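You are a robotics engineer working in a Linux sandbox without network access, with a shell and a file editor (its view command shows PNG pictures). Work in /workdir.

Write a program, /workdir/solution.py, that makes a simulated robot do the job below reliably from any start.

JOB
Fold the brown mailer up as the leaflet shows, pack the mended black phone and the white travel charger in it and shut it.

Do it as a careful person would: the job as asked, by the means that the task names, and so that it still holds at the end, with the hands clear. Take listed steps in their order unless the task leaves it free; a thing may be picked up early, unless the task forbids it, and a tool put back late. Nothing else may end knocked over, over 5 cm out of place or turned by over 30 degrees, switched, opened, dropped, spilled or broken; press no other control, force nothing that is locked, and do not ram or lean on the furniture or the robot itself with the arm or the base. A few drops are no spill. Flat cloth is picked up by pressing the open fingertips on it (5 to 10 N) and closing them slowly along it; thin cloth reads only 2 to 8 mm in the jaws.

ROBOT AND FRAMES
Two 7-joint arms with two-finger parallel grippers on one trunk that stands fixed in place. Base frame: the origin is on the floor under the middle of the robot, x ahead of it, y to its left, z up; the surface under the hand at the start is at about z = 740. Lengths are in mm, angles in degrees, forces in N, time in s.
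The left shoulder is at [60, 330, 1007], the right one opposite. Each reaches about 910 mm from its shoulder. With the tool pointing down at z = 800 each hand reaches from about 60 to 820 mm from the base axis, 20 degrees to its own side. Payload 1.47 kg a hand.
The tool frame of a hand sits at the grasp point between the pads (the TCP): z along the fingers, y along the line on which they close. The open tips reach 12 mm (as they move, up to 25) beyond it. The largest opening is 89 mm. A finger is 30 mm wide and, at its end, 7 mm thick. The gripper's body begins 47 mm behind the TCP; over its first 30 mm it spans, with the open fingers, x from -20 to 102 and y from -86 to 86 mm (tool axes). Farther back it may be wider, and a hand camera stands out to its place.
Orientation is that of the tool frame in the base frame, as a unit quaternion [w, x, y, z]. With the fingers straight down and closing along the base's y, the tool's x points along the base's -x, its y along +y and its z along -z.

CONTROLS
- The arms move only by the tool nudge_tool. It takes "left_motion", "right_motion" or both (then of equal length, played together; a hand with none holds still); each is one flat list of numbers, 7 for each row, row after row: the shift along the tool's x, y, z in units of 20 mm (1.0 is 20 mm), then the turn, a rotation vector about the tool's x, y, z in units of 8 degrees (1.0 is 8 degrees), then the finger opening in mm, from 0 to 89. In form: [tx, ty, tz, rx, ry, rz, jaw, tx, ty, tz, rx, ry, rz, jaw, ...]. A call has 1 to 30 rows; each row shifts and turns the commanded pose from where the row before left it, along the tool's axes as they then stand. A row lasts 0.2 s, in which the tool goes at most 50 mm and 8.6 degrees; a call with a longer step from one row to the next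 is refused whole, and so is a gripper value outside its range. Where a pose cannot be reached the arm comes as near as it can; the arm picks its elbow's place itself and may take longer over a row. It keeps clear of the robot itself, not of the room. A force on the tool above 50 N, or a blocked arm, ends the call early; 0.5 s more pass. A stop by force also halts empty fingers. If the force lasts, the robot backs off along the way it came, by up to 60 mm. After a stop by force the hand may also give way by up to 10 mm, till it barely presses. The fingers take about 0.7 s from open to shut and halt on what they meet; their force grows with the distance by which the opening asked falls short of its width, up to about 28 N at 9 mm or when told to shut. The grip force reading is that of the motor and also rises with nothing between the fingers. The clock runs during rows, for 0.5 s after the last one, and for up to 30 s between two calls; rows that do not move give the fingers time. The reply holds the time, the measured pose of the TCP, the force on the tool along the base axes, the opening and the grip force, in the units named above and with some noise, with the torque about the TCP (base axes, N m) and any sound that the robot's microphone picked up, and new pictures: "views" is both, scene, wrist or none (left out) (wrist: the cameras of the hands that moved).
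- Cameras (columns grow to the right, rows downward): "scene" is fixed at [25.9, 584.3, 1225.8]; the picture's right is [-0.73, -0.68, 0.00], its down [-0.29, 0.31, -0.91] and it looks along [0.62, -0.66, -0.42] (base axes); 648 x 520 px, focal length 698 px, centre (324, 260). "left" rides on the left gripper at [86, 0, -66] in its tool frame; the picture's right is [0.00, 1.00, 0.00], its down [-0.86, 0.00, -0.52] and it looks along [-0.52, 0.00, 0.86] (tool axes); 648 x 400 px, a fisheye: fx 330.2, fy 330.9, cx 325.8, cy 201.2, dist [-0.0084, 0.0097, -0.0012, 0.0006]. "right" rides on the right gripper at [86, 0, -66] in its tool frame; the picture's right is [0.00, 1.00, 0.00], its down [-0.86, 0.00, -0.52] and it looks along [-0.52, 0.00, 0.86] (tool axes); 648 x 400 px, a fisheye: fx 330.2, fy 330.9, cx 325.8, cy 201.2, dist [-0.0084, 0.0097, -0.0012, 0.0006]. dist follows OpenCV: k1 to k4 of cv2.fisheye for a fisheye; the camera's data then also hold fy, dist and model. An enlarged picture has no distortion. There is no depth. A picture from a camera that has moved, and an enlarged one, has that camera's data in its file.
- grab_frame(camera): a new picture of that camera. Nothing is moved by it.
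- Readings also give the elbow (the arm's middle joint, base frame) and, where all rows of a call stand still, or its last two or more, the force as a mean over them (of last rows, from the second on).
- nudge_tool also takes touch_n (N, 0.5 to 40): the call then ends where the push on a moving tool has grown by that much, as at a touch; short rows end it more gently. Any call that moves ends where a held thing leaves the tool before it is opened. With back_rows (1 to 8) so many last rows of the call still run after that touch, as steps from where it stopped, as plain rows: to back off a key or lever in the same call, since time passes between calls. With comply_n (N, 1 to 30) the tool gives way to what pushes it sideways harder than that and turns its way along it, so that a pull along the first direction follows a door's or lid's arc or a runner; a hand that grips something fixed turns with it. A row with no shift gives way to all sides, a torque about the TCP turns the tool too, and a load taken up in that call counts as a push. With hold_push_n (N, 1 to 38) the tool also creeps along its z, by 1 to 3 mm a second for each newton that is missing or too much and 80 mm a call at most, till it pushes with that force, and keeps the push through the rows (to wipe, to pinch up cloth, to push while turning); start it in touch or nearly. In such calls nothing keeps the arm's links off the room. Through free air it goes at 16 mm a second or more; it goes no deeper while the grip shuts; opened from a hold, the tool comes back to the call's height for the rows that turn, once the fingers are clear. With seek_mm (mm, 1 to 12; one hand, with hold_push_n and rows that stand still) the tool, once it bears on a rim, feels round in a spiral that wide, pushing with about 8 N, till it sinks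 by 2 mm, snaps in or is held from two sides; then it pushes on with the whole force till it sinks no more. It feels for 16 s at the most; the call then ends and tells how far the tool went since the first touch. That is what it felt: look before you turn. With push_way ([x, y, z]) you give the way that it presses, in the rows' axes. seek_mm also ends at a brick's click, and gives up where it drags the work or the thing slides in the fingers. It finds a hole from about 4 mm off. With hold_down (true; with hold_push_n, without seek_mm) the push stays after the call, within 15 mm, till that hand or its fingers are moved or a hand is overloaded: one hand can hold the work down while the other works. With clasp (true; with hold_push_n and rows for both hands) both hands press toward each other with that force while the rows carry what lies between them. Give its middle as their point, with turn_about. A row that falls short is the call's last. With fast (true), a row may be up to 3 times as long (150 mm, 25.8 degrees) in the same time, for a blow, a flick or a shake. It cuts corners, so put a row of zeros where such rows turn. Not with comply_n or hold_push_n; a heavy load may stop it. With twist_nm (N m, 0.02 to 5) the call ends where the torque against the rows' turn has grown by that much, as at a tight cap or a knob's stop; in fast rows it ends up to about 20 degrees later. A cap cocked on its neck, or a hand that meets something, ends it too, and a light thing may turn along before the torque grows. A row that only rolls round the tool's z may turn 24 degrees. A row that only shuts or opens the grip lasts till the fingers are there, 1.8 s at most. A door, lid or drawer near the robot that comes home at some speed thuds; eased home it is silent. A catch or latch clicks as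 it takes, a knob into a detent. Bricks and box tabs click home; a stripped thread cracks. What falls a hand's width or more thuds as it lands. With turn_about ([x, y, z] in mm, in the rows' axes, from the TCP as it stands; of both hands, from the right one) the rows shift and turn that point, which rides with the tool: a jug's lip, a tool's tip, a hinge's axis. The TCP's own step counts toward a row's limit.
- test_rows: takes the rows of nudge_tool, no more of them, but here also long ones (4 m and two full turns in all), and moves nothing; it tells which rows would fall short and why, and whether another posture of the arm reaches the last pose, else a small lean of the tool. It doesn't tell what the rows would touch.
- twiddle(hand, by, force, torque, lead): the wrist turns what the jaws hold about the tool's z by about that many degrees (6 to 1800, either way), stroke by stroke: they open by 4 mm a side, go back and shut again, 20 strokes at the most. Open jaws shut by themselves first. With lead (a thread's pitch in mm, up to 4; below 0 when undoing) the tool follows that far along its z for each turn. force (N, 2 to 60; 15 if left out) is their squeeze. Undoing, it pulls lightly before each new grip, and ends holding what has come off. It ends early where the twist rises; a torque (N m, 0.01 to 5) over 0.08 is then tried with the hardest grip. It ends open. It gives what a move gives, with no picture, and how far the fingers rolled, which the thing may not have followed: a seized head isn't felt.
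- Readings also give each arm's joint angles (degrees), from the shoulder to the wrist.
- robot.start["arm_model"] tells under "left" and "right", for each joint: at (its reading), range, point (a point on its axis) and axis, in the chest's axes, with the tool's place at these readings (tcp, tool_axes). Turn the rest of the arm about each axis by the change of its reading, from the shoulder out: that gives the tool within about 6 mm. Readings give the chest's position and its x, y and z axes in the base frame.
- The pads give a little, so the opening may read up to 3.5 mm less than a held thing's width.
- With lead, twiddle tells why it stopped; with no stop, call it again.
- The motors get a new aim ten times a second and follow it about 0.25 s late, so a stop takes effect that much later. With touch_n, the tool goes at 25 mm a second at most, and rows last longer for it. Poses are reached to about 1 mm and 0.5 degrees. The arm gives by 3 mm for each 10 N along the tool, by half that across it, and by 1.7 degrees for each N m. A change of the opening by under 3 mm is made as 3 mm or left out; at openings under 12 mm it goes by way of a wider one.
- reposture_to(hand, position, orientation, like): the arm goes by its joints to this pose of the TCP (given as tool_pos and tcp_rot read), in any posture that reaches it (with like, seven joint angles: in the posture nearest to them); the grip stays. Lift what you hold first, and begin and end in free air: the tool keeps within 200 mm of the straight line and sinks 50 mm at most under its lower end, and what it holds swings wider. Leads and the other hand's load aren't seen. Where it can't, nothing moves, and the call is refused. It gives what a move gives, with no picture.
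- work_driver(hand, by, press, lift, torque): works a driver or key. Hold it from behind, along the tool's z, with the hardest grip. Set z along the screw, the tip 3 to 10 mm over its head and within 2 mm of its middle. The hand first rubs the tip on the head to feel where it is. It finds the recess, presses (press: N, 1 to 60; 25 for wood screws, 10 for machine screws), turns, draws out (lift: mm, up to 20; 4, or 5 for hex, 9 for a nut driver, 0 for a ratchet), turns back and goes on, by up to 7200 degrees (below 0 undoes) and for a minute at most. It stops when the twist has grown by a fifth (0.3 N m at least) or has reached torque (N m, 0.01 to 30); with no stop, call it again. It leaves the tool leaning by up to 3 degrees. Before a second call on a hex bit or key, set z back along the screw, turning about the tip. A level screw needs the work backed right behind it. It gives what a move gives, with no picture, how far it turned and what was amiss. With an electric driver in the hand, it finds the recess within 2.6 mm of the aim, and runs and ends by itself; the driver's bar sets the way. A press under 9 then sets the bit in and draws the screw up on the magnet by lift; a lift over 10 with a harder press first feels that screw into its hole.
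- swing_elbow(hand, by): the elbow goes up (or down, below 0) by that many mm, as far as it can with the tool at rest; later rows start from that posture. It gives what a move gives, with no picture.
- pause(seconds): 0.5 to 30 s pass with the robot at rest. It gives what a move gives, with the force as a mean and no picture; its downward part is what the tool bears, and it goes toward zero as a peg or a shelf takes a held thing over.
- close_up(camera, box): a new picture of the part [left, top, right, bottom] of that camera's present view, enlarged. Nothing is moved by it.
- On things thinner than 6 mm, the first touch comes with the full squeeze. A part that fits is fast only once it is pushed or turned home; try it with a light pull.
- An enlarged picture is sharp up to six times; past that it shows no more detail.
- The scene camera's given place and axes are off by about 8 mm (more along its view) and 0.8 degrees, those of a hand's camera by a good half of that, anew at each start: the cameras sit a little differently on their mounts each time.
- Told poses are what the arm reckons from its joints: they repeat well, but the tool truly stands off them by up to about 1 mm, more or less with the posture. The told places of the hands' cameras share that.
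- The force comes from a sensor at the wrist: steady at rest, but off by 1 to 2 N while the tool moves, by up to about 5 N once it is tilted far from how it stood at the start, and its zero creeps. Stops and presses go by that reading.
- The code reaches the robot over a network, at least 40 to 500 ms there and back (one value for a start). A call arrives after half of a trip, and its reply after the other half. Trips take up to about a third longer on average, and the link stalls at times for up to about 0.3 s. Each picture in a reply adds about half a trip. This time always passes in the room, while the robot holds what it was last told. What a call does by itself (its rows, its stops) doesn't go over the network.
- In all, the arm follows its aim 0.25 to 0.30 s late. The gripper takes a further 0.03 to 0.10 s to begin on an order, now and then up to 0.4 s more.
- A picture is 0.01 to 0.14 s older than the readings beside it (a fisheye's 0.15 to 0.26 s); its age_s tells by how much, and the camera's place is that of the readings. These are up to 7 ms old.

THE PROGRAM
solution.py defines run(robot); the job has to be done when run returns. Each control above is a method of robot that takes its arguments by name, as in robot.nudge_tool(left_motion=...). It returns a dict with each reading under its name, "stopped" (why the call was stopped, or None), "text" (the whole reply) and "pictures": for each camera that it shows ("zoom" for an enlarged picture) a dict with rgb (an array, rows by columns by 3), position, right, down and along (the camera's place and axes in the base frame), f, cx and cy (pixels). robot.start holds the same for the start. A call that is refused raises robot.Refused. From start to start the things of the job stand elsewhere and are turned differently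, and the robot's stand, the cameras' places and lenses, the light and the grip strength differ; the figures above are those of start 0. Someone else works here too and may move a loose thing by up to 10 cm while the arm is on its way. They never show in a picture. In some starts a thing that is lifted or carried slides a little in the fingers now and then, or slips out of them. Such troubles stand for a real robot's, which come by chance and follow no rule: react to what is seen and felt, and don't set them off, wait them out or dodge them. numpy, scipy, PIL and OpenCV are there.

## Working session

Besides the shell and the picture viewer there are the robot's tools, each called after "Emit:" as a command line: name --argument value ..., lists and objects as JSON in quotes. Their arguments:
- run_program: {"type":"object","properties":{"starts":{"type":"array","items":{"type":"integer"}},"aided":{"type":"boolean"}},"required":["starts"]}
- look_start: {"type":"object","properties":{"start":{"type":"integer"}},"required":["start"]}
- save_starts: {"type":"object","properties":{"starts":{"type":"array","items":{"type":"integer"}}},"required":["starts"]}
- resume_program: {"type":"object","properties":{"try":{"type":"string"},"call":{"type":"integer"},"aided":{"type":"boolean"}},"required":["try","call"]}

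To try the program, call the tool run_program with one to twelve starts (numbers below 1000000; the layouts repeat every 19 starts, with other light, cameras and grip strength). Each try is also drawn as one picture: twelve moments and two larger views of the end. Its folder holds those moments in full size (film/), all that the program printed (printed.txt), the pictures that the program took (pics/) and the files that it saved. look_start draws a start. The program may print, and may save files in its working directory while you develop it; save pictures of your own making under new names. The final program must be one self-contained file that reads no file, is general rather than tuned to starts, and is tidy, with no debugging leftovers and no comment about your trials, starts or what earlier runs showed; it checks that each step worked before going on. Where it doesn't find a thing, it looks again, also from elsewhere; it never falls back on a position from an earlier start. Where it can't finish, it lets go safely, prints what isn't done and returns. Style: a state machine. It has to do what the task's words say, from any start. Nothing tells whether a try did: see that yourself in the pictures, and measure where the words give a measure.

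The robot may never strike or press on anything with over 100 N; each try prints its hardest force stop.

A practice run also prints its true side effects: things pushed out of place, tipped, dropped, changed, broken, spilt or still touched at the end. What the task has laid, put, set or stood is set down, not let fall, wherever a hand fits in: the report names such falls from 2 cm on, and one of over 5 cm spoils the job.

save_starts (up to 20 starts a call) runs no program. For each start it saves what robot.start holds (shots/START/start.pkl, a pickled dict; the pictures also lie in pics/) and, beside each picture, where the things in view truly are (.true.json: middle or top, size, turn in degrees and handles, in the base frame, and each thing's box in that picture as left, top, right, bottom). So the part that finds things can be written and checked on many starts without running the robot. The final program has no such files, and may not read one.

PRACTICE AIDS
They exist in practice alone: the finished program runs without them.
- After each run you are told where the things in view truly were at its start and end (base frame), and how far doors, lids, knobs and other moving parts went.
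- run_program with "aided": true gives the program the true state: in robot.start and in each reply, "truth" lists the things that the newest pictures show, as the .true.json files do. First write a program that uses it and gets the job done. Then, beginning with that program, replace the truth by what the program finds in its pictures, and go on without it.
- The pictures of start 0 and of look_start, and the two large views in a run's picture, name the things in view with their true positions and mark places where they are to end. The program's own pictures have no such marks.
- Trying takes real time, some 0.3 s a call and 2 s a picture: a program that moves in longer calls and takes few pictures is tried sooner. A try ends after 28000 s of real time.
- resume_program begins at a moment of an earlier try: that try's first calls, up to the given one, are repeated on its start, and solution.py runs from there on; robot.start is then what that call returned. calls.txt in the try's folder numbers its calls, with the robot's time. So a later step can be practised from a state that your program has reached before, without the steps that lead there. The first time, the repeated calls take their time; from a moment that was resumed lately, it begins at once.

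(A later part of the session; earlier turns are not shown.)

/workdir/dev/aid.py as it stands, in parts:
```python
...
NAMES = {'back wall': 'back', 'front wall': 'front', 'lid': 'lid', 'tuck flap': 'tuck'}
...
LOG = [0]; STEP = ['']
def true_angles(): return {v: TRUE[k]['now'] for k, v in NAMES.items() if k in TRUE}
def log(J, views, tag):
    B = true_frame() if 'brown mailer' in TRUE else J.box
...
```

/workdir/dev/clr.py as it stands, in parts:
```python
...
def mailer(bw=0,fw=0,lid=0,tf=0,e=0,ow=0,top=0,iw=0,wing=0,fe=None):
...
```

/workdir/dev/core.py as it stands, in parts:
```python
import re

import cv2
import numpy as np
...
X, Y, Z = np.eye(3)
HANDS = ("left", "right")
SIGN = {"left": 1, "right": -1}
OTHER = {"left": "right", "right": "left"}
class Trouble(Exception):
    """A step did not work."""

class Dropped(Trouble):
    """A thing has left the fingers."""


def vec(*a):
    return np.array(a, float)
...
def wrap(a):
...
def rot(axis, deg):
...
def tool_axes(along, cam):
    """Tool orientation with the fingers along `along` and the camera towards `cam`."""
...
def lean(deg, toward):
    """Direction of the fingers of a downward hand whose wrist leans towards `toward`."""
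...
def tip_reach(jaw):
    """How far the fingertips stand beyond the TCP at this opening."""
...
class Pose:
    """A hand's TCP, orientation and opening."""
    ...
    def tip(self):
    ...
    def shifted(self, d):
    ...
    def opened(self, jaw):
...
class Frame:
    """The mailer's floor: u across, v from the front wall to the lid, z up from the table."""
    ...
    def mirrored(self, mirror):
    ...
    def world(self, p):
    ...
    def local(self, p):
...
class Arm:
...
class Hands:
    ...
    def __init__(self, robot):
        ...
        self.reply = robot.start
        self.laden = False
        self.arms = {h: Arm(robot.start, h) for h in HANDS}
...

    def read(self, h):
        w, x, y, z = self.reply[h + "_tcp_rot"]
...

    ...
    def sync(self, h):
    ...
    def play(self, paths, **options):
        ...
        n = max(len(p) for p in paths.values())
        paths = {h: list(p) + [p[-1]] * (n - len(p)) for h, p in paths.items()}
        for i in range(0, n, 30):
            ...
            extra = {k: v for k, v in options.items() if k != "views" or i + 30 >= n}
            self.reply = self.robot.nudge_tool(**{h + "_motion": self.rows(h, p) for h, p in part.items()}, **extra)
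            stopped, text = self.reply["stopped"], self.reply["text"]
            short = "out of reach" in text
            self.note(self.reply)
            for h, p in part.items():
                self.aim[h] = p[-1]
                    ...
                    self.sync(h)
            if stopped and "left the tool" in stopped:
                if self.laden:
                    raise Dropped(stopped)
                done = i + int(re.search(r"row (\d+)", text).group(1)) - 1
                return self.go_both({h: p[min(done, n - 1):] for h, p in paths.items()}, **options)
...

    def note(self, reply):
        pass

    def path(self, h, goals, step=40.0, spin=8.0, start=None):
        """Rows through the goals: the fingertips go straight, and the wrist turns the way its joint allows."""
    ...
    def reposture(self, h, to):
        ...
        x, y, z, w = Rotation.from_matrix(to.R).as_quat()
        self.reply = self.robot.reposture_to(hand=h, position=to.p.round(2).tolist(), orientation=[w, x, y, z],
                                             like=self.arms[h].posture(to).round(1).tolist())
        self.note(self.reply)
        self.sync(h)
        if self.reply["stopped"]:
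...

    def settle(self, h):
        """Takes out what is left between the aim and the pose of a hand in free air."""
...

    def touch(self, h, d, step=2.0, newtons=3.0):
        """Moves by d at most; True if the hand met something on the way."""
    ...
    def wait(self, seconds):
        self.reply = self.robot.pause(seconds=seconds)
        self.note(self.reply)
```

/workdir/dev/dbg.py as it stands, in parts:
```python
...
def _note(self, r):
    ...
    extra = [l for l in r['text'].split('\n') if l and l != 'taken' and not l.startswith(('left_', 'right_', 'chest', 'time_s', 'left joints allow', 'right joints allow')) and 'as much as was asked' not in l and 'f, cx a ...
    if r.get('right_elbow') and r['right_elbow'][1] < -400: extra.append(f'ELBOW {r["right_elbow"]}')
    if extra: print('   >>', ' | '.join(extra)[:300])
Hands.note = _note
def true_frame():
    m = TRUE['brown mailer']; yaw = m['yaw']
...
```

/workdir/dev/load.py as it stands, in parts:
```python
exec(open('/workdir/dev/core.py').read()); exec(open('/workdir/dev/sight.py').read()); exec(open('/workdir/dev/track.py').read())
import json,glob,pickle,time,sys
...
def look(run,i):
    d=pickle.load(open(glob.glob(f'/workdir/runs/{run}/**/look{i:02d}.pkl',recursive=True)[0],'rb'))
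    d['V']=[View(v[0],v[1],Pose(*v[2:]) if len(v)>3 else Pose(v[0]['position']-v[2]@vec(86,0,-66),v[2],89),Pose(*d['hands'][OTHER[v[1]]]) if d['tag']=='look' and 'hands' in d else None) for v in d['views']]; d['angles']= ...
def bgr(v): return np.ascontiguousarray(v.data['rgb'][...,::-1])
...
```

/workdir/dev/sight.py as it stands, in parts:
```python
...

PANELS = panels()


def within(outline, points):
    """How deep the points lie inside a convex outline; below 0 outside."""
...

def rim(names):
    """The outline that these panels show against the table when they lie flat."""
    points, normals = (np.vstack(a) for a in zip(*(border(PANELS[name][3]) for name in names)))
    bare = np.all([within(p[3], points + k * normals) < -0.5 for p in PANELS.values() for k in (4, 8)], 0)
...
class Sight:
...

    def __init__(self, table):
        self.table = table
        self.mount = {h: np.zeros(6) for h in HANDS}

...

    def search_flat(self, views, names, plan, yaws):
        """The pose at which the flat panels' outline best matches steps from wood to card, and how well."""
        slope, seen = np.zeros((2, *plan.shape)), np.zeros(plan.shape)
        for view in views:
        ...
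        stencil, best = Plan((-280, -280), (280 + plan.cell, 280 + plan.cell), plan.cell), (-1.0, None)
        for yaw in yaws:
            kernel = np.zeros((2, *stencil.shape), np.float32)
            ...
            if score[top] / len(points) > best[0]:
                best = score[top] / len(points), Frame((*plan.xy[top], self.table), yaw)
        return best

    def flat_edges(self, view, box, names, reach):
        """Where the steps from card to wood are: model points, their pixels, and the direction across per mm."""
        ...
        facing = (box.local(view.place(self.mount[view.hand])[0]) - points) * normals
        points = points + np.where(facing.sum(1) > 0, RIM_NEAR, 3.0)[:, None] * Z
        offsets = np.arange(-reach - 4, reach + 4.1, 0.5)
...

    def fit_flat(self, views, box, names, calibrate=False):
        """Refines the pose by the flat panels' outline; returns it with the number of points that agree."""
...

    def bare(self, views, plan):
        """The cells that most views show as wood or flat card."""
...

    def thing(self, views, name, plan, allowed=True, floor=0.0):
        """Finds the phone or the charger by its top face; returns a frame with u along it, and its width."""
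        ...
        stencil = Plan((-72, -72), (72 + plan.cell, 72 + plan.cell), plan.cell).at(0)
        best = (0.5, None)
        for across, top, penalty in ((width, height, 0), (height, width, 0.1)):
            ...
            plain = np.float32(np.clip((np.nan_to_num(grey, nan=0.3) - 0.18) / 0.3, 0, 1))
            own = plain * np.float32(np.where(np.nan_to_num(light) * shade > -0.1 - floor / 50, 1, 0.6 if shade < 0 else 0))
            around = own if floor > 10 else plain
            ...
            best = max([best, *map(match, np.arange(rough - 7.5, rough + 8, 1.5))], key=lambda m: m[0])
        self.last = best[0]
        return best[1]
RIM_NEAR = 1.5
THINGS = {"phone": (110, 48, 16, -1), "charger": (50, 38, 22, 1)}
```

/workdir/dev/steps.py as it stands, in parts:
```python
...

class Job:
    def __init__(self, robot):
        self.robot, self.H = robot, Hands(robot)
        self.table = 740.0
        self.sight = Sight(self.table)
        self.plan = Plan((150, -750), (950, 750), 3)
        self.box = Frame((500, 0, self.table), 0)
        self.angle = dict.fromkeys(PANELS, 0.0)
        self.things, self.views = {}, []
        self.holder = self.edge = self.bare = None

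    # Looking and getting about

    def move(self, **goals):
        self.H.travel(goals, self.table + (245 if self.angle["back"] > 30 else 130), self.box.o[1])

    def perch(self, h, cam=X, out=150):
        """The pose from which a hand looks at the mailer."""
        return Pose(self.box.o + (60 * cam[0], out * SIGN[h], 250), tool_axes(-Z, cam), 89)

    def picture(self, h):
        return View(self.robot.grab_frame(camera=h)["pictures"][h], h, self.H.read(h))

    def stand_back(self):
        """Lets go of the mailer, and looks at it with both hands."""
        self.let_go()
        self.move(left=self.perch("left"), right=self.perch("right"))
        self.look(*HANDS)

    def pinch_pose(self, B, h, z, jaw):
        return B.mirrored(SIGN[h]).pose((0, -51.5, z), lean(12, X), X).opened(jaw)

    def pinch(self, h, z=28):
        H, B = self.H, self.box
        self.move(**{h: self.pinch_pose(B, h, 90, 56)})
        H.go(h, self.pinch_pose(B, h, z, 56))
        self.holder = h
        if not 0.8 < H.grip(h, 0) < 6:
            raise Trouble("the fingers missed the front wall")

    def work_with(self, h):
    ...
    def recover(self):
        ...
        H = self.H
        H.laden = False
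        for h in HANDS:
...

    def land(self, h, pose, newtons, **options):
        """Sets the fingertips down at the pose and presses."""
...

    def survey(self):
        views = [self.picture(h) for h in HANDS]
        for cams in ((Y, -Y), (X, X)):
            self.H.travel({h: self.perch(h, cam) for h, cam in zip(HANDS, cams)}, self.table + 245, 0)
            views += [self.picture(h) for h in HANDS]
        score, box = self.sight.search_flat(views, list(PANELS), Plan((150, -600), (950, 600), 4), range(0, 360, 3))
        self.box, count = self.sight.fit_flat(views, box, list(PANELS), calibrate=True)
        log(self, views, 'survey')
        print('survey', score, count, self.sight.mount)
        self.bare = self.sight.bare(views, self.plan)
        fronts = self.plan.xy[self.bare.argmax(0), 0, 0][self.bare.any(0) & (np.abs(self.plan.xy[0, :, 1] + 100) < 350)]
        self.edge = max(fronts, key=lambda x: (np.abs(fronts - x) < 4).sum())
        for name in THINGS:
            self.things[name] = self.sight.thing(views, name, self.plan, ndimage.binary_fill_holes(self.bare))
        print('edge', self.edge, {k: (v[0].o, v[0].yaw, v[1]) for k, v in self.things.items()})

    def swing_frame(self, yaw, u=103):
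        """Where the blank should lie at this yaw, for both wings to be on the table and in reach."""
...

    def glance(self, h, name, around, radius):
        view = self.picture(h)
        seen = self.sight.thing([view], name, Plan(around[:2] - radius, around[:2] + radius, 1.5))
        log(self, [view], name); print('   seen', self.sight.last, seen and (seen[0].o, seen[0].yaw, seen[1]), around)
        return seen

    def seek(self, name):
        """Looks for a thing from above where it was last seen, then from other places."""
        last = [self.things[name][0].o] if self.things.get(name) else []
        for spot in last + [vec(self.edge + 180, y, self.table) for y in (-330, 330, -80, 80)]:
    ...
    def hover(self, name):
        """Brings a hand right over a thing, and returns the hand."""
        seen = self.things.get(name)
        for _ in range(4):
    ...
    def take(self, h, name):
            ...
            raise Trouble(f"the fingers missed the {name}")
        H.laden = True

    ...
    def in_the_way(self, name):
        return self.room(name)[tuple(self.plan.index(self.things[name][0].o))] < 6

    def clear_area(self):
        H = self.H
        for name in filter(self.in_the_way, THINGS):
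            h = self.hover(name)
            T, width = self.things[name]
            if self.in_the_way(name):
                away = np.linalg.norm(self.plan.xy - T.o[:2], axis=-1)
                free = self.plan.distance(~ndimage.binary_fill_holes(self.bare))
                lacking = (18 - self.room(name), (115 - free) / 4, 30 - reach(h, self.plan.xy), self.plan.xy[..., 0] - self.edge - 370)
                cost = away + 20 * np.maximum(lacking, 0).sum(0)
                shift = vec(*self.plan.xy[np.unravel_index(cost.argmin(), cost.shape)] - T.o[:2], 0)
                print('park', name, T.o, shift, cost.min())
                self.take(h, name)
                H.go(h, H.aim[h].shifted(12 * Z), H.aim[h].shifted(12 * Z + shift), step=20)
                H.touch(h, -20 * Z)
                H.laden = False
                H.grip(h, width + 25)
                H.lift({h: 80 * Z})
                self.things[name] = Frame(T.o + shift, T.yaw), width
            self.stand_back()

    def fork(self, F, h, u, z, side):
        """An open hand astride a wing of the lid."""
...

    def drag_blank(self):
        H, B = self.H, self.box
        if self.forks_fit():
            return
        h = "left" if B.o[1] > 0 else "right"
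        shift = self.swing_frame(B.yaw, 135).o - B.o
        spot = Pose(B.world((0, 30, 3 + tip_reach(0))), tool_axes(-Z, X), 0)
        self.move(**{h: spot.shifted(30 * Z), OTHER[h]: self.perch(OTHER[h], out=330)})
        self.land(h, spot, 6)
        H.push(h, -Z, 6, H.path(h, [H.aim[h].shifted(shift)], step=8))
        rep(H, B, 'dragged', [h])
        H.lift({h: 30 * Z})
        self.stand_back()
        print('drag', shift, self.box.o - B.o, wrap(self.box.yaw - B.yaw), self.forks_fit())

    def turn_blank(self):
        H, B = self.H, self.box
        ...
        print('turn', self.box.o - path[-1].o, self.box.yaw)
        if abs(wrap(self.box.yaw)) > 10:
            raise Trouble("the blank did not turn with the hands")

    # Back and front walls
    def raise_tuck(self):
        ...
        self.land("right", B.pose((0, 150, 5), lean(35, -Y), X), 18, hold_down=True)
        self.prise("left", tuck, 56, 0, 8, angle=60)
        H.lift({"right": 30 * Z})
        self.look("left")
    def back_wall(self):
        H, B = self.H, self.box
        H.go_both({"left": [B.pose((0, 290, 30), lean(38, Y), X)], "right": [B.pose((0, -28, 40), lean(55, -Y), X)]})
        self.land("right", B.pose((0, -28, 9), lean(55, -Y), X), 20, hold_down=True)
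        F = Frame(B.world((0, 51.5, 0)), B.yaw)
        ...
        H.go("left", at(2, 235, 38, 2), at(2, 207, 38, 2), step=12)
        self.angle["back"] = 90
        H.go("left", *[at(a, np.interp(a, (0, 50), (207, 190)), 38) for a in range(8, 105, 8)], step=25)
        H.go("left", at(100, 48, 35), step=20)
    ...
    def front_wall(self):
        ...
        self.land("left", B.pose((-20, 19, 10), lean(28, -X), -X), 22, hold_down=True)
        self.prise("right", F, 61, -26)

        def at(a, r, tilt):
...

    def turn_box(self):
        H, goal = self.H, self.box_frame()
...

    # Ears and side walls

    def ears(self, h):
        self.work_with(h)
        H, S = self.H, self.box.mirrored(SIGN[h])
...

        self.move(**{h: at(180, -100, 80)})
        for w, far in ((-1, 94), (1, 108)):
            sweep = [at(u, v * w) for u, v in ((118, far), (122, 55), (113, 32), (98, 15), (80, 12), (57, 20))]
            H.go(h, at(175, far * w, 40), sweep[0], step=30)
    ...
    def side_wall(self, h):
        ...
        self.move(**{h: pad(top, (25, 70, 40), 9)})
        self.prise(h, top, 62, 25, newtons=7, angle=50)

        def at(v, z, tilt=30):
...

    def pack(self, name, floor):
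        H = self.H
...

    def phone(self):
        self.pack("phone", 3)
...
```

View /tmp/m.png

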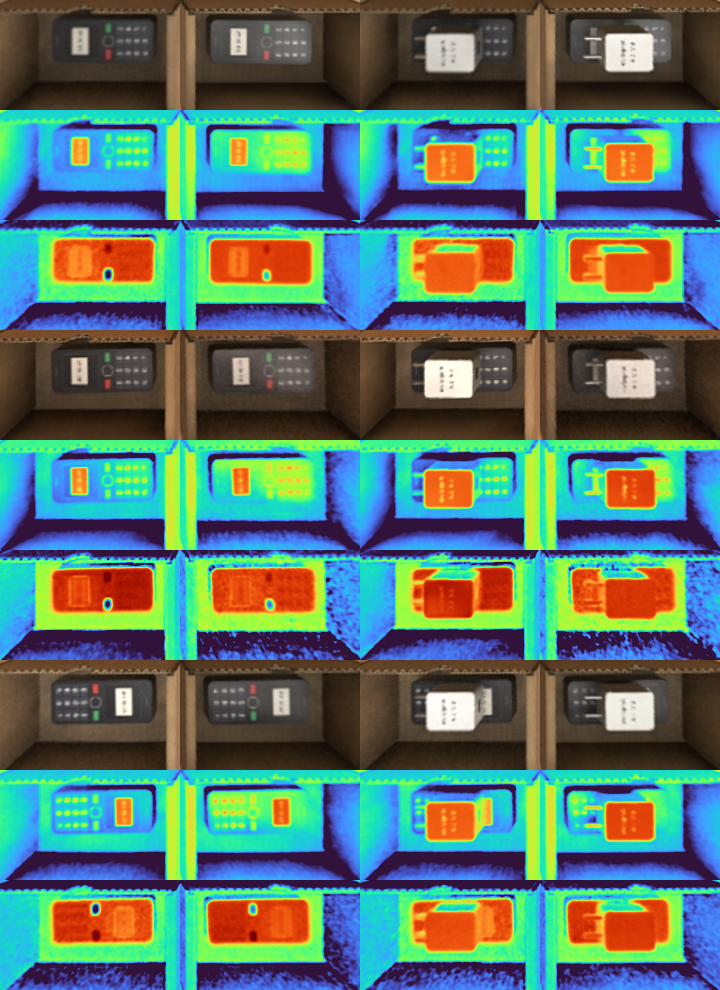

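```bash
cd /workdir/dev; sed -i 's|shade > -0.1 - floor / 50|shade > 0|' sight.py; python3 /tmp/t7.py | cut -c1-190 | awk 'NR%3!=1'
cp steps.py old/steps_v4.py
python3 - <<'E'
import re
s=open('sight.py').read()
s=s.replace("RIM_NEAR, 3.0","1.5, 3.0")
s=s[:s.index("RIM_NEAR = 1.5")]
s=s.replace("PANELS = panels()\n","PANELS = panels()\n# Length, width and height of the top face's body, and whether it is lighter or darker than the wood.\nTHINGS = {\"phone\": (110, 48, 16, -1), \"charger\": (50, 38, 22, 1)}\n")
open('sight.py','w').write(s)

s=open('core.py').read()
a=s.index("    def settle"); b=s.index("    def touch")
s=s[:a]+s[b:]
s=s.replace('''class Dropped(Trouble):
    """A thing has left the fingers."""


''','')
s=s.replace("""            self.reply = self.robot.nudge_tool(**{h + "_motion": self.rows(h, p) for h, p in part.items()}, **extra)
""","""            self.call("nudge_tool", **{h + "_motion": self.rows(h, p) for h, p in part.items()}, **extra)
""").replace("""            self.note(self.reply)
            for h, p""","""            for h, p""").replace("""            if stopped and "left the tool" in stopped:
                if self.laden:
                    raise Dropped(stopped)
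""","""            if stopped and "left the tool" in stopped and not self.laden:
""").replace("""    def note(self, reply):
        pass

""","").replace("""        self.reply = self.robot.reposture_to(hand=h, position=to.p.round(2).tolist(), orientation=[w, x, y, z],
                                             like=self.arms[h].posture(to).round(1).tolist())
        self.note(self.reply)
""","""        self.call("reposture_to", hand=h, position=to.p.round(2).tolist(), orientation=[w, x, y, z],
                  like=self.arms[h].posture(to).round(1).tolist())
""").replace("""        self.reply = self.robot.pause(seconds=seconds)
        self.note(self.reply)""","""        self.call("pause", seconds=seconds)""").replace("""    def read(self, h):""","""    def call(self, control, **arguments):
        try:
            self.reply = getattr(self.robot, control)(**arguments)
        except self.robot.Refused as refusal:
            raise Trouble(str(refusal)) from None

    def read(self, h):""").replace("self.laden = False","self.laden = None")
open('core.py','w').write(s)

s=open('steps.py').read()
s=re.sub(r"; (rep|joints)\(.*\)$","",s,flags=re.M)
s=re.sub(r"^ +(rep|log|print)\((?!'clamp'|'pinch').*\n","",s,flags=re.M)
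def swap(a,b,new):
    global s
    i=s.index(a); j=s.index(b,i) if b else len(s)
    s=s[:i]+new+s[j:]
swap("class Job:","    def land(",'''class Job:
    """What is known of the scene, and one method for each state of the work."""

    def __init__(self, robot):
        self.robot, self.H = robot, Hands(robot)
        self.sight = Sight(TABLE)
        self.plan = Plan((150, -750), (950, 750), 3)
        self.box = Frame((500, 0, TABLE), 0)
        self.angle, self.hoped = dict.fromkeys(PANELS, 0.0), {}
        self.things, self.packed = dict.fromkeys(THINGS), set()
        self.holder = self.holds = self.edge = self.bare = None

    def next_state(self):
        """The first piece of work that the mailer, as last seen, still needs."""
        if self.edge is None:
            return "survey"
        a = self.angle

        def short_of(least, *flaps):
            return min(a[flap] for flap in flaps) < least

        def astray(goal):
            return np.linalg.norm(self.box.o - goal.o) > 25 or abs(wrap(self.box.yaw - goal.yaw)) > 8

        flat, open_front, open_lid = a["back"] < 30, a["front"] < 45, a["lid"] < 15
        needs = {
            "clear_area": short_of(82, "left wall", "right wall") and any(map(self.in_the_way, THINGS)),
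            "drag_blank": flat and astray(self.swing_frame(0)) and not self.forks_fit(),
            "turn_blank": flat and astray(self.swing_frame(0)),
            "raise_tuck": flat and short_of(14, "tuck"),
            "back_wall": open_front and short_of(66, "back"),
            "front_wall": short_of(70, "front"),
            "place_box": open_lid and astray(self.box_frame()),
            "right_ears": a["right wall"] < 45 and short_of(72, "right back ear", "right front ear"),
            "left_ears": a["left wall"] < 45 and short_of(72, "left back ear", "left front ear"),
            "left_wall": short_of(82, "left wall") or short_of(60, "left lining"),
            "right_wall": short_of(82, "right wall") or short_of(60, "right lining"),
            "pack_phone": "phone" not in self.packed,
            "pack_charger": "charger" not in self.packed,
            "right_wing": open_lid and a["left wing"] < 45 and short_of(78, "right wing"),
            "tuck_flap": open_lid and a["left wing"] < 45 and short_of(78, "tuck"),
            "left_wing": open_lid and short_of(78, "left wing"),
            "shut_lid": short_of(85, "lid"),
        }
        return next((state for state, needed in needs.items() if needed), "done")

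    # Looking and getting about

    def move(self, **goals):
        standing = max(self.angle["back"], self.hoped.get("back", 0)) > 30
        self.H.travel(goals, TABLE + (245 if standing else 130), self.box.o[1])

    def perch(self, h, cam=X, out=150):
        """The pose from which a hand looks at the mailer."""
        at = vec(min(self.box.o[0] + 60 * cam[0], 600), self.box.o[1] + out * SIGN[h], TABLE + 250)
        return Pose(at, tool_axes(-Z, cam), 14)

    def picture(self, h):
        self.H.call("grab_frame", camera=h)
        return View(self.H.reply["pictures"][h], h, self.H.read(h), self.H.read(OTHER[h]))

    def look(self, *hands):
        """Finds the mailer and its flaps' angles, whether or not the last step did what was hoped."""
        views = [self.picture(h) for h in hands]
        match = Match(self.sight, views)
        beliefs = [{**self.angle, **self.hoped}] + [self.angle] * bool(self.hoped)
        doubtful = [name for name in self.hoped if not name.endswith(("ridge", "lining"))]
        box, angle, agreement = match.fit(self.box, beliefs, doubtful, False)
        if agreement < SURE and len(views) > 1:
            flat = beliefs[0]["back"] < 30
            start = self.sight.search_flat(views) if flat else self.box
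            box, angle, agreement = match.fit(start, beliefs, doubtful, not flat)
        if agreement < SURE:
            raise Trouble("the mailer cannot be made out")
        self.box, self.angle, self.hoped = box, angle, {}
        if len(views) > 1:
            self.watch_things(views)

    def watch_things(self, views):
        """Notes which things have come into the mailer, and where the others lie."""
        for name, floor in FLOORS.items():
            if name not in self.packed and min(self.angle["left wall"], self.angle["right wall"]) > 45:
                plan = Plan(self.box.o[:2] - 120, self.box.o[:2] + 120, 2)
                inside = (np.abs(self.box.local(plan.at(0))[..., :2]) < (60, 35)).all(-1)
                if self.sight.thing(views, name, plan, inside, floor):
                    self.packed.add(name)
            if name not in self.packed and self.things[name]:
                last = self.things[name][0].o[:2]
                self.things[name] = self.sight.thing(views, name, Plan(last - 180, last + 180, 3), least=0.65) or self.things[name]

    def stand_back(self):
        """Lets go of the mailer and looks at it with both hands, from a second side if need be."""
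        self.let_go()
        self.move(left=self.perch("left"), right=self.perch("right"))
        try:
            self.look(*HANDS)
        except Trouble:
            self.move(left=self.perch("left", Y, 180), right=self.perch("right", -Y, 180))
            self.look(*HANDS)

    def check_with(self, h):
        self.move(**{h: self.perch(h)})
        self.look(h)

    def pinch_pose(self, B, h, v, z, jaw):
        return B.mirrored(SIGN[h]).pose((0, v - 51.5, z), lean(12, X), X).opened(jaw)

    def hold_wall(self, h):
        """Has a hand hold the mailer down by its front wall, and the other look at it."""
        if (self.holder, self.holds) == (h, "wall"):
            return
        H, other = self.H, OTHER[h]
        self.let_go()
        self.move(**{other: self.perch(other, out=190), h: self.perch(h, SIGN[h] * Y)})
        self.look(*HANDS)
        z, under_tuck = 36 if self.packed else 28, self.angle["tuck"] > 50
        way = [self.pinch_pose(self.box, h, *at, 44) for at in ((-70 if under_tuck else -8, 80), (-8, 80), (-8, z), (0, z))]
        self.move(**{h: way[0]})
        self.holder, self.holds = h, "wall"
        H.go(h, *way[1:], step=20)
        if not 0.8 < H.grip(h, 0) < 6:
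            raise Trouble("the fingers missed the front wall")
        H.touch(h, -6 * Z, step=1, newtons=4)
        self.look(other)

    def hold_lid(self):
        """Has the left hand hold the lid from the side, leaning a little back."""
        if self.holds == "lid":
            return
        if self.holder:
            self.stand_back()
        L = rot(X, LID)
        clamp = self.box.pose(on_lid(LID, 63, 58), L @ lean(75, X), L @ Z).opened(70)
        self.move(left=clamp.shifted(-90 * clamp.R[:, 2]))
        self.holder, self.holds = "left", "lid"
        self.H.go("left", clamp, step=20)
        if not 0.8 < self.H.grip("left", 0) < 6:
            raise Trouble("the fingers missed the lid")
        self.hoped = {"lid": LID}
        self.look("right")

    def let_go(self):
        H, h, holds = self.H, self.holder, self.holds
        self.holder = self.holds = None
        if h:
            H.grip(h, 44)
            at, ahead = H.aim[h], self.box.way(-Y)
            if holds == "lid":
                H.go(h, at.shifted(-90 * at.R[:, 2]))
            else:
                H.go(h, *[at.shifted(v * ahead + z * Z) for v, z in ((6, 0), (6, 56), (60, 60))], step=25)

    def come_clear(self):
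        """Sets down what a hand carries, and takes the hands off whatever they touch."""
        H, carrier = self.H, self.H.laden
        H.laden = None
        for h in HANDS:
            H.sync(h)
        if carrier and H.width(carrier) > 10:
            H.touch(carrier, (TABLE - H.aim[carrier].tip[2]) * Z, step=4)
            H.grip(carrier, H.width(carrier) + 8)
        for h in HANDS:
            if h != self.holder and H.aim[h].tip[2] < TABLE + 200:
                H.lift({h: -30 * H.aim[h].R[:, 2] + 5 * Z})
        self.let_go()

    def recover(self):
        self.come_clear()
        if self.edge is not None:
            self.stand_back()

''')
swap("    def survey(self):","    def swing_frame",'''    def survey(self):
        """Finds the blank, the things and the table's front edge, and learns how the cameras sit."""
        views = [self.picture(h) for h in HANDS]
        for cams in ((Y, -Y), (X, X)):
            self.H.travel({h: self.perch(h, cam) for h, cam in zip(HANDS, cams)}, TABLE + 245, self.box.o[1])
            views += [self.picture(h) for h in HANDS]
        self.box, count = self.sight.calibrate(views, self.sight.search_flat(views))
        if count < 400:
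            self.box = Frame(np.clip(self.box.o, (420, -120, 0), (560, 120, TABLE)), 0)
            raise Trouble("the blank cannot be made out")
        self.bare = self.sight.bare(views, self.plan)
        fronts = self.plan.xy[self.bare.argmax(0), 0, 0][self.bare.any(0) & (np.abs(self.plan.xy[0, :, 1] + 100) < 350)]
        self.edge = max(fronts, key=lambda x: (np.abs(fronts - x) < 4).sum())
        self.things = {name: self.sight.thing(views, name, self.plan, ndimage.binary_fill_holes(self.bare)) for name in THINGS}

''')
swap("    def glance(","    def seek(",'''    def glance(self, h, name, around, radius):
        return self.sight.thing([self.picture(h)], name, Plan(around[:2] - radius, around[:2] + radius, 1.5))

''')
s=s.replace("if self.things.get(name) else","if self.things[name] else").replace("seen = self.things.get(name)","seen = self.things[name]")
s=s.replace("        H.laden = True","        H.laden = h").replace("H.laden = False","H.laden = None")
s=s.replace("""        return self.room(name)[tuple(""","""        return not self.things[name] or self.room(name)[tuple(""")
swap("    def clear_area(self):","    def fork(",'''    def clear_area(self):
        """Moves a thing that is in the way to the nearest free place."""
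        H, name = self.H, next(filter(self.in_the_way, THINGS))
        self.let_go()
        h = self.hover(name)
        T, width = self.things[name]
        if self.in_the_way(name):
            away = np.linalg.norm(self.plan.xy - T.o[:2], axis=-1)
            free = self.plan.distance(~ndimage.binary_fill_holes(self.bare))
            lacking = (20 - self.room(name), (115 - free) / 4, 30 - reach(h, self.plan.xy), self.plan.xy[..., 0] - self.edge - 370)
            cost = away + 20 * np.maximum(lacking, 0).sum(0)
            shift = vec(*self.plan.xy[np.unravel_index(cost.argmin(), cost.shape)] - T.o[:2], 0)
            self.take(h, name)
            H.go(h, H.aim[h].shifted(12 * Z), H.aim[h].shifted(12 * Z + shift), step=20)
            H.touch(h, -20 * Z)
            H.laden = None
            H.grip(h, width + 25)
            H.lift({h: 80 * Z})
            self.things[name] = Frame(T.o + shift, T.yaw), width
        self.stand_back()

''')
swap("    def drag_blank(self):","    def turn_blank(",'''    def drag_blank(self):
        """Draws the blank nearer under a fingertip, which slides on it for part of the way."""
        H, B = self.H, self.box
        h = "left" if B.o[1] > 0 else "right"
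        shift = self.swing_frame(B.yaw, 135).o - B.o
        shift *= min(1.5, 100 / np.linalg.norm(shift))
        spot = Pose(B.world((0, 30, 3 + tip_reach(0))) - 0.2 * shift, tool_axes(-Z, X), 0)
        self.move(**{h: spot.shifted(30 * Z), OTHER[h]: self.perch(OTHER[h], out=330)})
        self.land(h, spot, 6)
        H.push(h, -Z, 6, H.path(h, [H.aim[h].shifted(shift)], step=5))
        H.lift({h: 30 * Z})
        self.stand_back()

''')
s=s.replace("""        if abs(wrap(self.box.yaw)) > 10:
            raise Trouble("the blank did not turn with the hands")
""","")
s=s.replace("""        self.prise("left", tuck, 56, 0, 8, angle=60)
""","""        self.hoped = {"tuck": 27}
        self.prise("left", tuck, 56, 0, 8, angle=60)
""")
s=s.replace("""        H.go_both({"left": [B.pose((0, 290, 30), lean(38, Y), X)], "right": [B.pose((0, -28, 40), lean(55, -Y), X)]})
""","""        goals = {"left": B.pose((0, 290, 30), lean(38, Y), X), "right": B.pose((0, -28, 40), lean(55, -Y), X)}
        H.travel(goals, TABLE + (70 if self.angle["back"] < 10 else 245), B.world((0, 120, 0))[1])
""")
s=s.replace("""        self.angle["back"] = 90
""","""        self.hoped = {"back": 90, "lid": LID, "left back ear": -28, "right back ear": -28}
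""")
s=s.replace("""        self.prise("right", F, 61, -26)
""","""        self.hoped = {"front": 86, "back": 80, "left front ear": -10, "right front ear": -10}
        if self.angle["front"] < 12:
            self.prise("right", F, 61, -26)
""")
swap("    def turn_box(self):","    # Ears and side walls",'''    def place_box(self):
        """Slides the mailer by its front wall to where it is finished."""
        H, goal = self.H, self.box_frame()
        self.hold_wall("left")
        self.move(right=self.perch("right", out=300))
        B, z = Frame(self.box.o, goal.yaw - wrap(goal.yaw - self.box.yaw)), 36 if self.packed else 28
        H.play({"left": [self.pinch_pose(F, "left", 0, z, 0) for F in between(B, goal, int(abs(goal.yaw - B.yaw) / 5) + 10)]})
        self.box = goal
        H.touch("left", -6 * Z, step=1, newtons=4)
        self.check_with("right")

''')
s=s.replace("self.work_with(h)","self.hold_wall(OTHER[h])")
s=s.replace("""        self.move(**{h: at(180, -100, 80)})
""","""        self.move(**{h: at(180, -100, 80)})
        self.hoped = {h + " back ear": 88, h + " front ear": 88, "back": 89}
""")
s=s.replace("""        self.prise(h, top, 62, 25, newtons=7, angle=50)
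""","""        self.hoped = {h + " wall": 90, h + " ridge": 90, h + " lining": 90}
        if max(self.angle[name] for name in self.hoped) < 12:
            self.prise(h, top, 62, 25, newtons=7, angle=50)
""")
swap("    def pack(self","        h = self.hover(name)","""    def pack(self, name):
        H, floor = self.H, FLOORS[name]
        if self.holder:
            self.stand_back()
""")
swap("    def phone(self):",None,'''    def pack_phone(self):
        self.pack("phone")

    def pack_charger(self):
        self.pack("charger")

    # The lid

    def crease(self, h, flap, F, hinge, outward, along, cam):
        """Folds a flap of the standing lid forwards with one finger, and squeezes it against the lid."""
        H, lid = self.H, self.angle["lid"] + self.angle["back"] - 90
        L = rot(X, lid)
        poses = [F.pose(on_lid(lid, *hinge) + L @ (outward * out - Y * (ahead - jaw / 2)), L @ along, L @ cam, jaw)
                 for ahead, out, jaw in CREASE]
        self.move(**{h: poses[0]})
        self.hoped = {flap: 89}
        H.go(h, *poses[1:8], step=10)
        H.wait(3)
        H.go(h, poses[6], poses[5], *poses[8:], step=14)
        self.check_with(h)

    def right_wing(self):
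        self.hold_lid()
        self.crease("right", "right wing", self.box.mirrored(-1), (77, 46), X, lean(75, X), Z)

    def tuck_flap(self):
        self.hold_lid()
        self.crease("right", "tuck", self.box, (10, 99.5), Z, -Z, -X)

    def left_wing(self):
        self.hold_wall("right")
        self.crease("left", "left wing", self.box, (77, 46), X, lean(75, X), Z)

    def shut_lid(self):
        """Takes the lid's top between open fingers: one draws it down, the other steers the tuck flap in."""
        if self.holder:
            self.stand_back()
        H, B, lid = self.H, self.box, self.angle["lid"]

        def astride(angle, lag, r, jaw):
            tilt = rot(X, angle - lag)
            return B.pose(on_lid(angle, 0, 99.5 - r, -1.5), tilt @ -Z, -X, jaw, side=tilt @ Y, by=jaw / 2)

        first = [np.interp(lid, SHUTTING[:, 0], column) for column in SHUTTING.T]
        near = astride(lid, first[1], 6, 50).shifted(B.way(12 * rot(X, lid) @ Y))
        self.move(left=self.perch("left", out=250), right=near.shifted(-46 * near.R[:, 2]))
        self.hoped = {"lid": 91}
        H.go("right", near, step=12)
        H.go("right", *[astride(*row) for row in (first, *SHUTTING[SHUTTING[:, 0] > lid + 3])], step=6, spin=4)
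        H.touch("right", -12 * Z, newtons=10)
        H.lift({"right": 60 * Z})
        self.stand_back()


def run(robot):
    job, tries, state = Job(robot), Counter(), "survey"
    while state != "done" and tries[state] < 5:
        tries[state] += 1
        try:
            getattr(job, state)()
            state = job.next_state()
        except Trouble as trouble:
            print(f"{state}: {trouble}")
            failed, state = (failed if state == "recover" else state), "recover"
    if state == "done":
        print("The mailer is folded, packed and shut.")
        return
    try:
        job.come_clear()
    except Trouble as trouble:
        print(f"letting go: {trouble}")
    print(f"Not done: {job.next_state().replace('_', ' ')}, and the steps after it.")
''')
s=s.replace("""            failed, state = (failed if state == "recover" else state), "recover"
""","""            state = "recover"
""").replace("""            state = job.next_state()
        except""","""            tries["recover"] = 0
            state = job.next_state()
        except""")
s=s.replace("self.table","TABLE")
s='''

TABLE = 740.0
SURE = 0.04  # least agreement of the edges for the mailer to count as found
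LID = -12.0  # the lid's angle while its flaps are creased
FLOORS = {"phone": 3, "charger": 19}  # the height on which each thing lies in the mailer
# Creasing a flap of the lid: the front finger ahead of the lid and beyond the hinge, and the opening.
CREASE = ((-22, 66, 46), (-22, 42, 46), (20, 36, 48), (34, 18, 52), (38, -4, 52), (35, -18, 42), (26, -29, 30),
          (15, -34, 18), (38, 10, 52), (38, 70, 52))
# Shutting: the lid's angle, how far the hand lags behind it, how deep the rear finger is down the lid, the opening.
SHUTTING = np.array([(-40, 0, 19, 37), (5, 0, 19, 36), (20, 0, 19, 36), (30, 8, 24, 37), (40, 15, 28, 37), (48, 20, 30, 37),
                     (55, 25, 32, 37), (66, 30, 34, 37), (72, 45, 32, 50), (80, 65, 28, 55), (88, 83, 24, 55)], float)
'''+s
open('steps.py','w').write(s)

s=open('sight.py').read()
s=s.replace("def rim(names):\n    \"\"\"The outline that these panels show against the table when they lie flat.\"\"\"","def rim():\n    \"\"\"The flat blank's outline against the table.\"\"\"").replace("border(PANELS[name][3]) for name in names","border(panel[3]) for panel in PANELS.values()").replace("rim(names)","rim()")
s=s.replace('''    def search_flat(self, views, names, plan, yaws):
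        """The pose at which the flat panels' outline best matches steps from wood to card, and how well."""
''','''    def search_flat(self, views):
        """The pose at which the flat blank's outline best matches steps from wood to card."""
        plan = Plan((150, -600), (950, 600), 4)
''').replace("for yaw in yaws:","for yaw in range(0, 360, 3):").replace("""self.table), yaw)
        return best
""","""self.table), yaw)
        return best[1]
""").replace("def flat_edges(self, view, box, names, reach)","def flat_edges(self, view, box, reach)")
a=s.index("    def fit_flat"); b=s.index("    def bare(")
s=s[:a]+'''    def calibrate(self, views, box):
        """Refines the blank's pose and the cameras' mounts; returns the pose and how many points agree."""
        def unpack(x):
            return Frame((x[0], x[1], self.table), x[2]), dict(zip(HANDS, x[3:].reshape(2, 6)))

        def misfit(x):
            frame, mounts = unpack(x)
            out = [((view.project(frame.world(points), mounts[view.hand]) - found) * normal).sum(1)
                   for view, (points, found, normal) in zip(views, edges)]
            return np.concatenate(out + [x[3:] / np.tile((6, 6, 6, 0.6, 0.6, 0.6), 2)])

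        x = np.r_[box.o[:2], box.yaw, np.zeros(12)]
        for reach in (12, 8, 4, 3):
            box, self.mount = unpack(x)
            edges = [self.flat_edges(view, box, reach) for view in views]
            x = least_squares(misfit, x, loss="cauchy", f_scale=reach / 4, x_scale="jac").x
        box, self.mount = unpack(x)
        return box, int((np.abs(misfit(x)) < 1.5).sum())

'''+s[b:]
s=s.replace("allowed=True, floor=0.0):","allowed=True, floor=0.0, least=0.5):").replace("best = (0.5, None)","best = (least, None)").replace("        self.last = best[0]\n","").replace("self.table","TABLE").replace("""    def __init__(self, table):
        TABLE = table
""","""    def __init__(self):
""")
open('sight.py','w').write(s)
s=open('steps.py').read().replace("Sight(TABLE)","Sight()").replace("\nTABLE = 740.0","",1); open('steps.py','w').write(s)
s=open('core.py').read().replace("import re\n","import re\nfrom collections import Counter\n").replace('HANDS = ("left"','TABLE = 740.0\nHANDS = ("left"'); open('core.py','w').write(s)
s=open('load.py').read().replace("Sight(740.)","Sight()"); open('load.py','w').write(s)
E
cp aid.py old/aid_v1.py; cp dbg.py old/dbg_v1.py
python3 - <<'E'
d=open('/workdir/dev/dbg.py').read()
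d=d.replace("Hands.note = _note\n","""_call = Hands.call
def _traced(self, control, **a):
    _call(self, control, **a); _note(self, self.reply)
Hands.call = _traced
""").replace("""    if r.get('right_elbow') and r['right_elbow'][1] < -400""","""    if r.get('right_elbow') and r['right_elbow'][1] < -440""")
open('/workdir/dev/dbg.py','w').write(d)
a=open('/workdir/dev/aid.py').read()
head=a[:a.index("def log(")]; model=[l for l in a.split('\n') if l.startswith('MODEL')][0]
open('/workdir/dev/aid.py','w').write(head+model+'''
SEEN = []
def log(J, tag):
    B = true_frame() if 'brown mailer' in TRUE else J.box
    pickle.dump(dict(tag=tag, step=STEP[0], views=SEEN[:], box=(B.o, B.yaw), guess=(J.box.o, J.box.yaw), angles=true_angles(), est=dict(J.angle), hoped=dict(J.hoped), fresh=[NAMES[k] for k in FRESH if k in NAMES], truth=dict(TRUE), mount=J.sight.mount, edge=J.edge, holder=J.holder, hands={h: (J.H.read(h).p, J.H.read(h).R, J.H.width(h)) for h in HANDS}), open(f'look{LOG[0]:02d}.pkl', 'wb'))
    LOG[0] += 1; SEEN.clear()
def wrap_method(cls, name, after):
    f = getattr(cls, name)
    def g(self, *a, **k):
        r = f(self, *a, **k); after(self, r, *a); return r
    setattr(cls, name, g)
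wrap_method(Job, 'picture', lambda J, v, h: SEEN.append((v.data, h, J.H.read(h).p, J.H.read(h).R, J.H.width(h))))
wrap_method(Job, 'glance', lambda J, r, h, name, *a: (log(J, name), r or print('   glance: no', name)))
wrap_method(Job, 'survey', lambda J, r: (log(J, 'survey'), print('   edge', J.edge, J.box.o[:2], round(J.box.yaw), [t and t[0].o[:2] for t in J.things.values()])))
Q = []
wrap_method(Match, 'fit', lambda M, r, *a: Q.append(round(r[2] * 100)))
_look = Job.look
LINE = []
def short(n): return ''.join(w[0] for w in n.split()) if ' ' in n else n
def traced_look(J, *hands):
    Q.clear(); hoped = [n for n in J.hoped if 'ridge' not in n and 'lining' not in n]; log0 = J.box; before = dict(J.angle), dict(J.hoped)
    try: _look(J, *hands)
    finally:
        s = f'L{LOG[0]}q' + '/'.join(map(str, Q)); T = true_angles()
        if 'brown mailer' in TRUE:
            B = true_frame(); e = B.local(J.box.o)[:2]; y = wrap(J.box.yaw - B.yaw)
            if np.abs(e).max() > 2.5 or abs(y) > 1.3: s += f' ERR{e[0]:.0f},{e[1]:.0f},{y:.1f}'
            hoped += [n for n in T if n not in hoped and n in [NAMES.get(k) for k in FRESH] and abs(T[n] - J.angle[n]) > 10]
        if np.linalg.norm(J.box.o - log0.o) > 6: s += f' moved{(J.box.o - log0.o)[:2].round()}'
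        s += ''.join(f' {short(n)}={J.angle[n]:.0f}' + (f'({T[n]:.0f})' if n in T and abs(T[n] - J.angle[n]) > 4 else '') for n in hoped)
        LINE.append(s); TRUE['before'] = (log0.o, log0.yaw, *before); log(J, 'look')
Job.look = traced_look
def traced_state(name):
    f = getattr(Job, name)
    def g(J):
        STEP[0] = name; t = J.H.reply['time_s']
        try: f(J)
        except Trouble:
            rep(J.H, J.box, 'TROUBLE'); raise
        finally:
            print(f'{t:.0f} {name}:', ' | '.join(LINE)); LINE.clear()
    setattr(Job, name, g)
for n in 'survey recover clear_area drag_blank turn_blank raise_tuck back_wall front_wall place_box right_ears left_ears left_wall right_wall pack_phone pack_charger right_wing tuck_flap left_wing shut_lid'.split(): traced_state(n)
''')
E
cat > mk.sh <<'E'
#!/bin/bash
# mk.sh final | mk.sh dev [extra.py]
cd /workdir/dev
if [ "$1" = final ]; then cat core.py sight.py track.py steps.py > /workdir/solution.py; else cat core.py sight.py track.py steps.py dbg.py aid.py $2 > /workdir/solution.py; fi
python3 -m py_compile /workdir/solution.py
E
./mk.sh dev; python3 -m pyflakes /workdir/solution.py 2>&1 | head; python3 - <<'E'
import pickle
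st=pickle.load(open('/workdir/shots/0/start.pkl','rb')); print(list(st))
E
grep -n "grab_frame" /workdir/runs/037_start6/calls.txt | head -2; sed -n '/def pack(self/,/def pack_phone/p' steps.py
```

```text
rt6 21 (0.84, [2.0, -4.0]) (0.84, [2.0, -4.0]) (0.82, [2.0, -4.0]) (0.5, None) (0.5, None) (0.5, None) ('T', 0.81, [0.0, 0.0]) ('T', 0.85, [6.0, -6.0])
rt6 24 (0.57, [2.0, -4.0]) (0.59, [2.0, -4.0]) (0.57, [2.0, -4.0]) (0.97, [-0.0, -2.0]) (0.98, [-0.0, -2.0]) (0.94, [-0.0, -2.0]) ('T', 0.55, [-3.0, 0.0]) ('T', 0.5, None)
rt8 21 (0.71, [4.0, -4.0]) (0.71, [2.0, -4.0]) (0.66, [6.0, -4.0]) (0.5, None) (0.5, None) (0.5, None) ('T', 0.66, [0.0, 3.0]) ('T', 0.75, [12.0, -6.0])
rt8 24 (0.5, None) (0.5, [4.0, 4.0]) (0.5, None) (0.92, [-0.0, -6.0]) (0.95, [-2.0, -6.0]) (0.92, [-0.0, -6.0]) ('T', 0.5, None) ('T', 0.5, None)
t12 19 (0.83, [0.0, -2.0]) (0.84, [0.0, -2.0]) (0.78, [0.0, -4.0]) (0.5, None) (0.5, None) (0.5, None) ('T', 0.81, [-3.0, 0.0]) ('T', 0.85, [9.0, 0.0])
t12 22 (0.56, [0.0, -2.0]) (0.59, [0.0, -2.0]) (0.54, [0.0, -2.0]) (0.93, [0.0, -4.0]) (0.93, [0.0, -4.0]) (0.97, [0.0, -4.0]) ('T', 0.55, [-3.0, 0.0]) ('T', 0.5, None)
python3.13: No module named pyflakes
['stopped', 'text', 'time_s', 'left_tool_pos', 'left_tcp_rot', 'left_force', 'left_torque', 'left_width', 'left_grasp_force', 'left_joint angles', 'left_elbow', 'right_tool_pos', 'right_tcp_rot', 'right_force', 'right_torque', 'right_width', 'right_grasp_force', 'right_joint angles', 'right_elbow', 'chest position', 'chest axes', 'pictures', 'arm_model']
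1:1 0.1 s grab_frame
2:2 0.2 s grab_frame
    def pack(self, name):
        H, floor = self.H, FLOORS[name]
        if self.holder:
            self.stand_back()
        h = self.hover(name)
        self.take(h, name)
        width, S = self.things[name][1], self.box.mirrored(SIGN[h])

        def over(u, v, z, tilt=0):
            return S.pose((u, v, z), lean(tilt, -Y), X, width).opened(0)

        beside = over(260, -15, 20)
        H.go(h, H.aim[h].shifted(13 * Z), beside, over(200, -15, 20), over(190, -15, 88), step=25)
        self.look(OTHER[h])
        S = self.box.mirrored(SIGN[h])
        H.go_both({OTHER[h]: [self.perch(OTHER[h], out=250)], h: [over(190, -15, 88)]})
        H.go(h, over(0, -15, 88), over(0, -3, 75, 6), over(0, -3, floor + 35, 6), step=20)
        H.touch(h, -34 * Z, newtons=3)
        H.laden = None
        H.grip(h, H.width(h) + 7)
        jaw = H.aim[h].jaw
        H.go(h, over(0, -3, 75, 6).opened(jaw), over(0, -25, 110).opened(jaw), over(150, -40, 130).opened(jaw), step=15)
        self.stand_back()

    def pack_phone(self):
```

```bash
cd /workdir/dev; python3 - <<'E'
s=open('steps.py').read()
def r(a,b):
    global s
    assert a in s, a
    s=s.replace(a,b)
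r('''        self.H.call("grab_frame", camera=h)
        return View(self.H.reply["pictures"][h], h,''','''        return View(self.robot.grab_frame(camera=h)["pictures"][h], h,''')
r('''        self.box, self.angle, self.hoped = box, angle, {}
''','''        # A hand that holds the mailer tells its place better than the cameras do.
        if not self.holder or np.linalg.norm(box.o - self.box.o) > 5 or abs(box.yaw - self.box.yaw) > 2.5:
            self.box = box
        self.angle, self.hoped = angle, {}
''')
r('''    def hold_wall(self, h):
        """Has a hand hold the mailer down by its front wall, and the other look at it."""
        if (self.holder, self.holds) == (h, "wall"):
            return
''','''    def pinch(self, h, out=150):
        """Has a hand hold the mailer down by its front wall, while the other waits this far out."""
''')
r("self.perch(other, out=190)","self.perch(other, out=out)")
r('''        H.touch(h, -6 * Z, step=1, newtons=4)
        self.look(other)
''','''        H.touch(h, -6 * Z, step=1, newtons=4)

    def hold_wall(self, h):
        if (self.holder, self.holds) != (h, "wall"):
            self.pinch(h)
            self.look(OTHER[h])
''')
r('''        self.hold_wall("left")
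        self.move(right=self.perch("right", out=300))
''','''        self.pinch("left", out=260)
''')
r('''        goals = {"left": B.pose((0, 290, 30), lean(38, Y), X), "right": B.pose((0, -28, 40), lean(55, -Y), X)}
        H.travel(goals, TABLE + (70 if self.angle["back"] < 10 else 245), B.world((0, 120, 0))[1])
''','''        H.travel({"left": B.pose((0, 310, 50), lean(9, Y), X), "right": B.pose((0, -28, 50), lean(35, -Y), X)},
                 TABLE + (50 if self.angle["back"] < 10 else 245), B.world((0, 120, 0))[1])
        H.go_both({"left": [B.pose((0, 290, 30), lean(38, Y), X)], "right": [B.pose((0, -28, 40), lean(55, -Y), X)]})
''')
r('''self.hoped = {"lid": 91}''','''self.hoped = {"lid": 91, "tuck": 89}''')
r('''"shut_lid": short_of(85, "lid"),''','''"shut_lid": short_of(85, "lid") or short_of(82, "tuck"),''')
open('steps.py','w').write(s)
E
cat >> aid.py <<'E'
class Proxy:
    def __init__(self, robot): self._r = robot
    def __getattr__(self, k): return getattr(self._r, k)
    def grab_frame(self, **a):
        r = self._r.grab_frame(**a); _note(None, r); return r
_run = run
def run(robot):
    _note(None, robot.start); _run(Proxy(robot))
E
./mk.sh dev
```

```text
(no output)
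```

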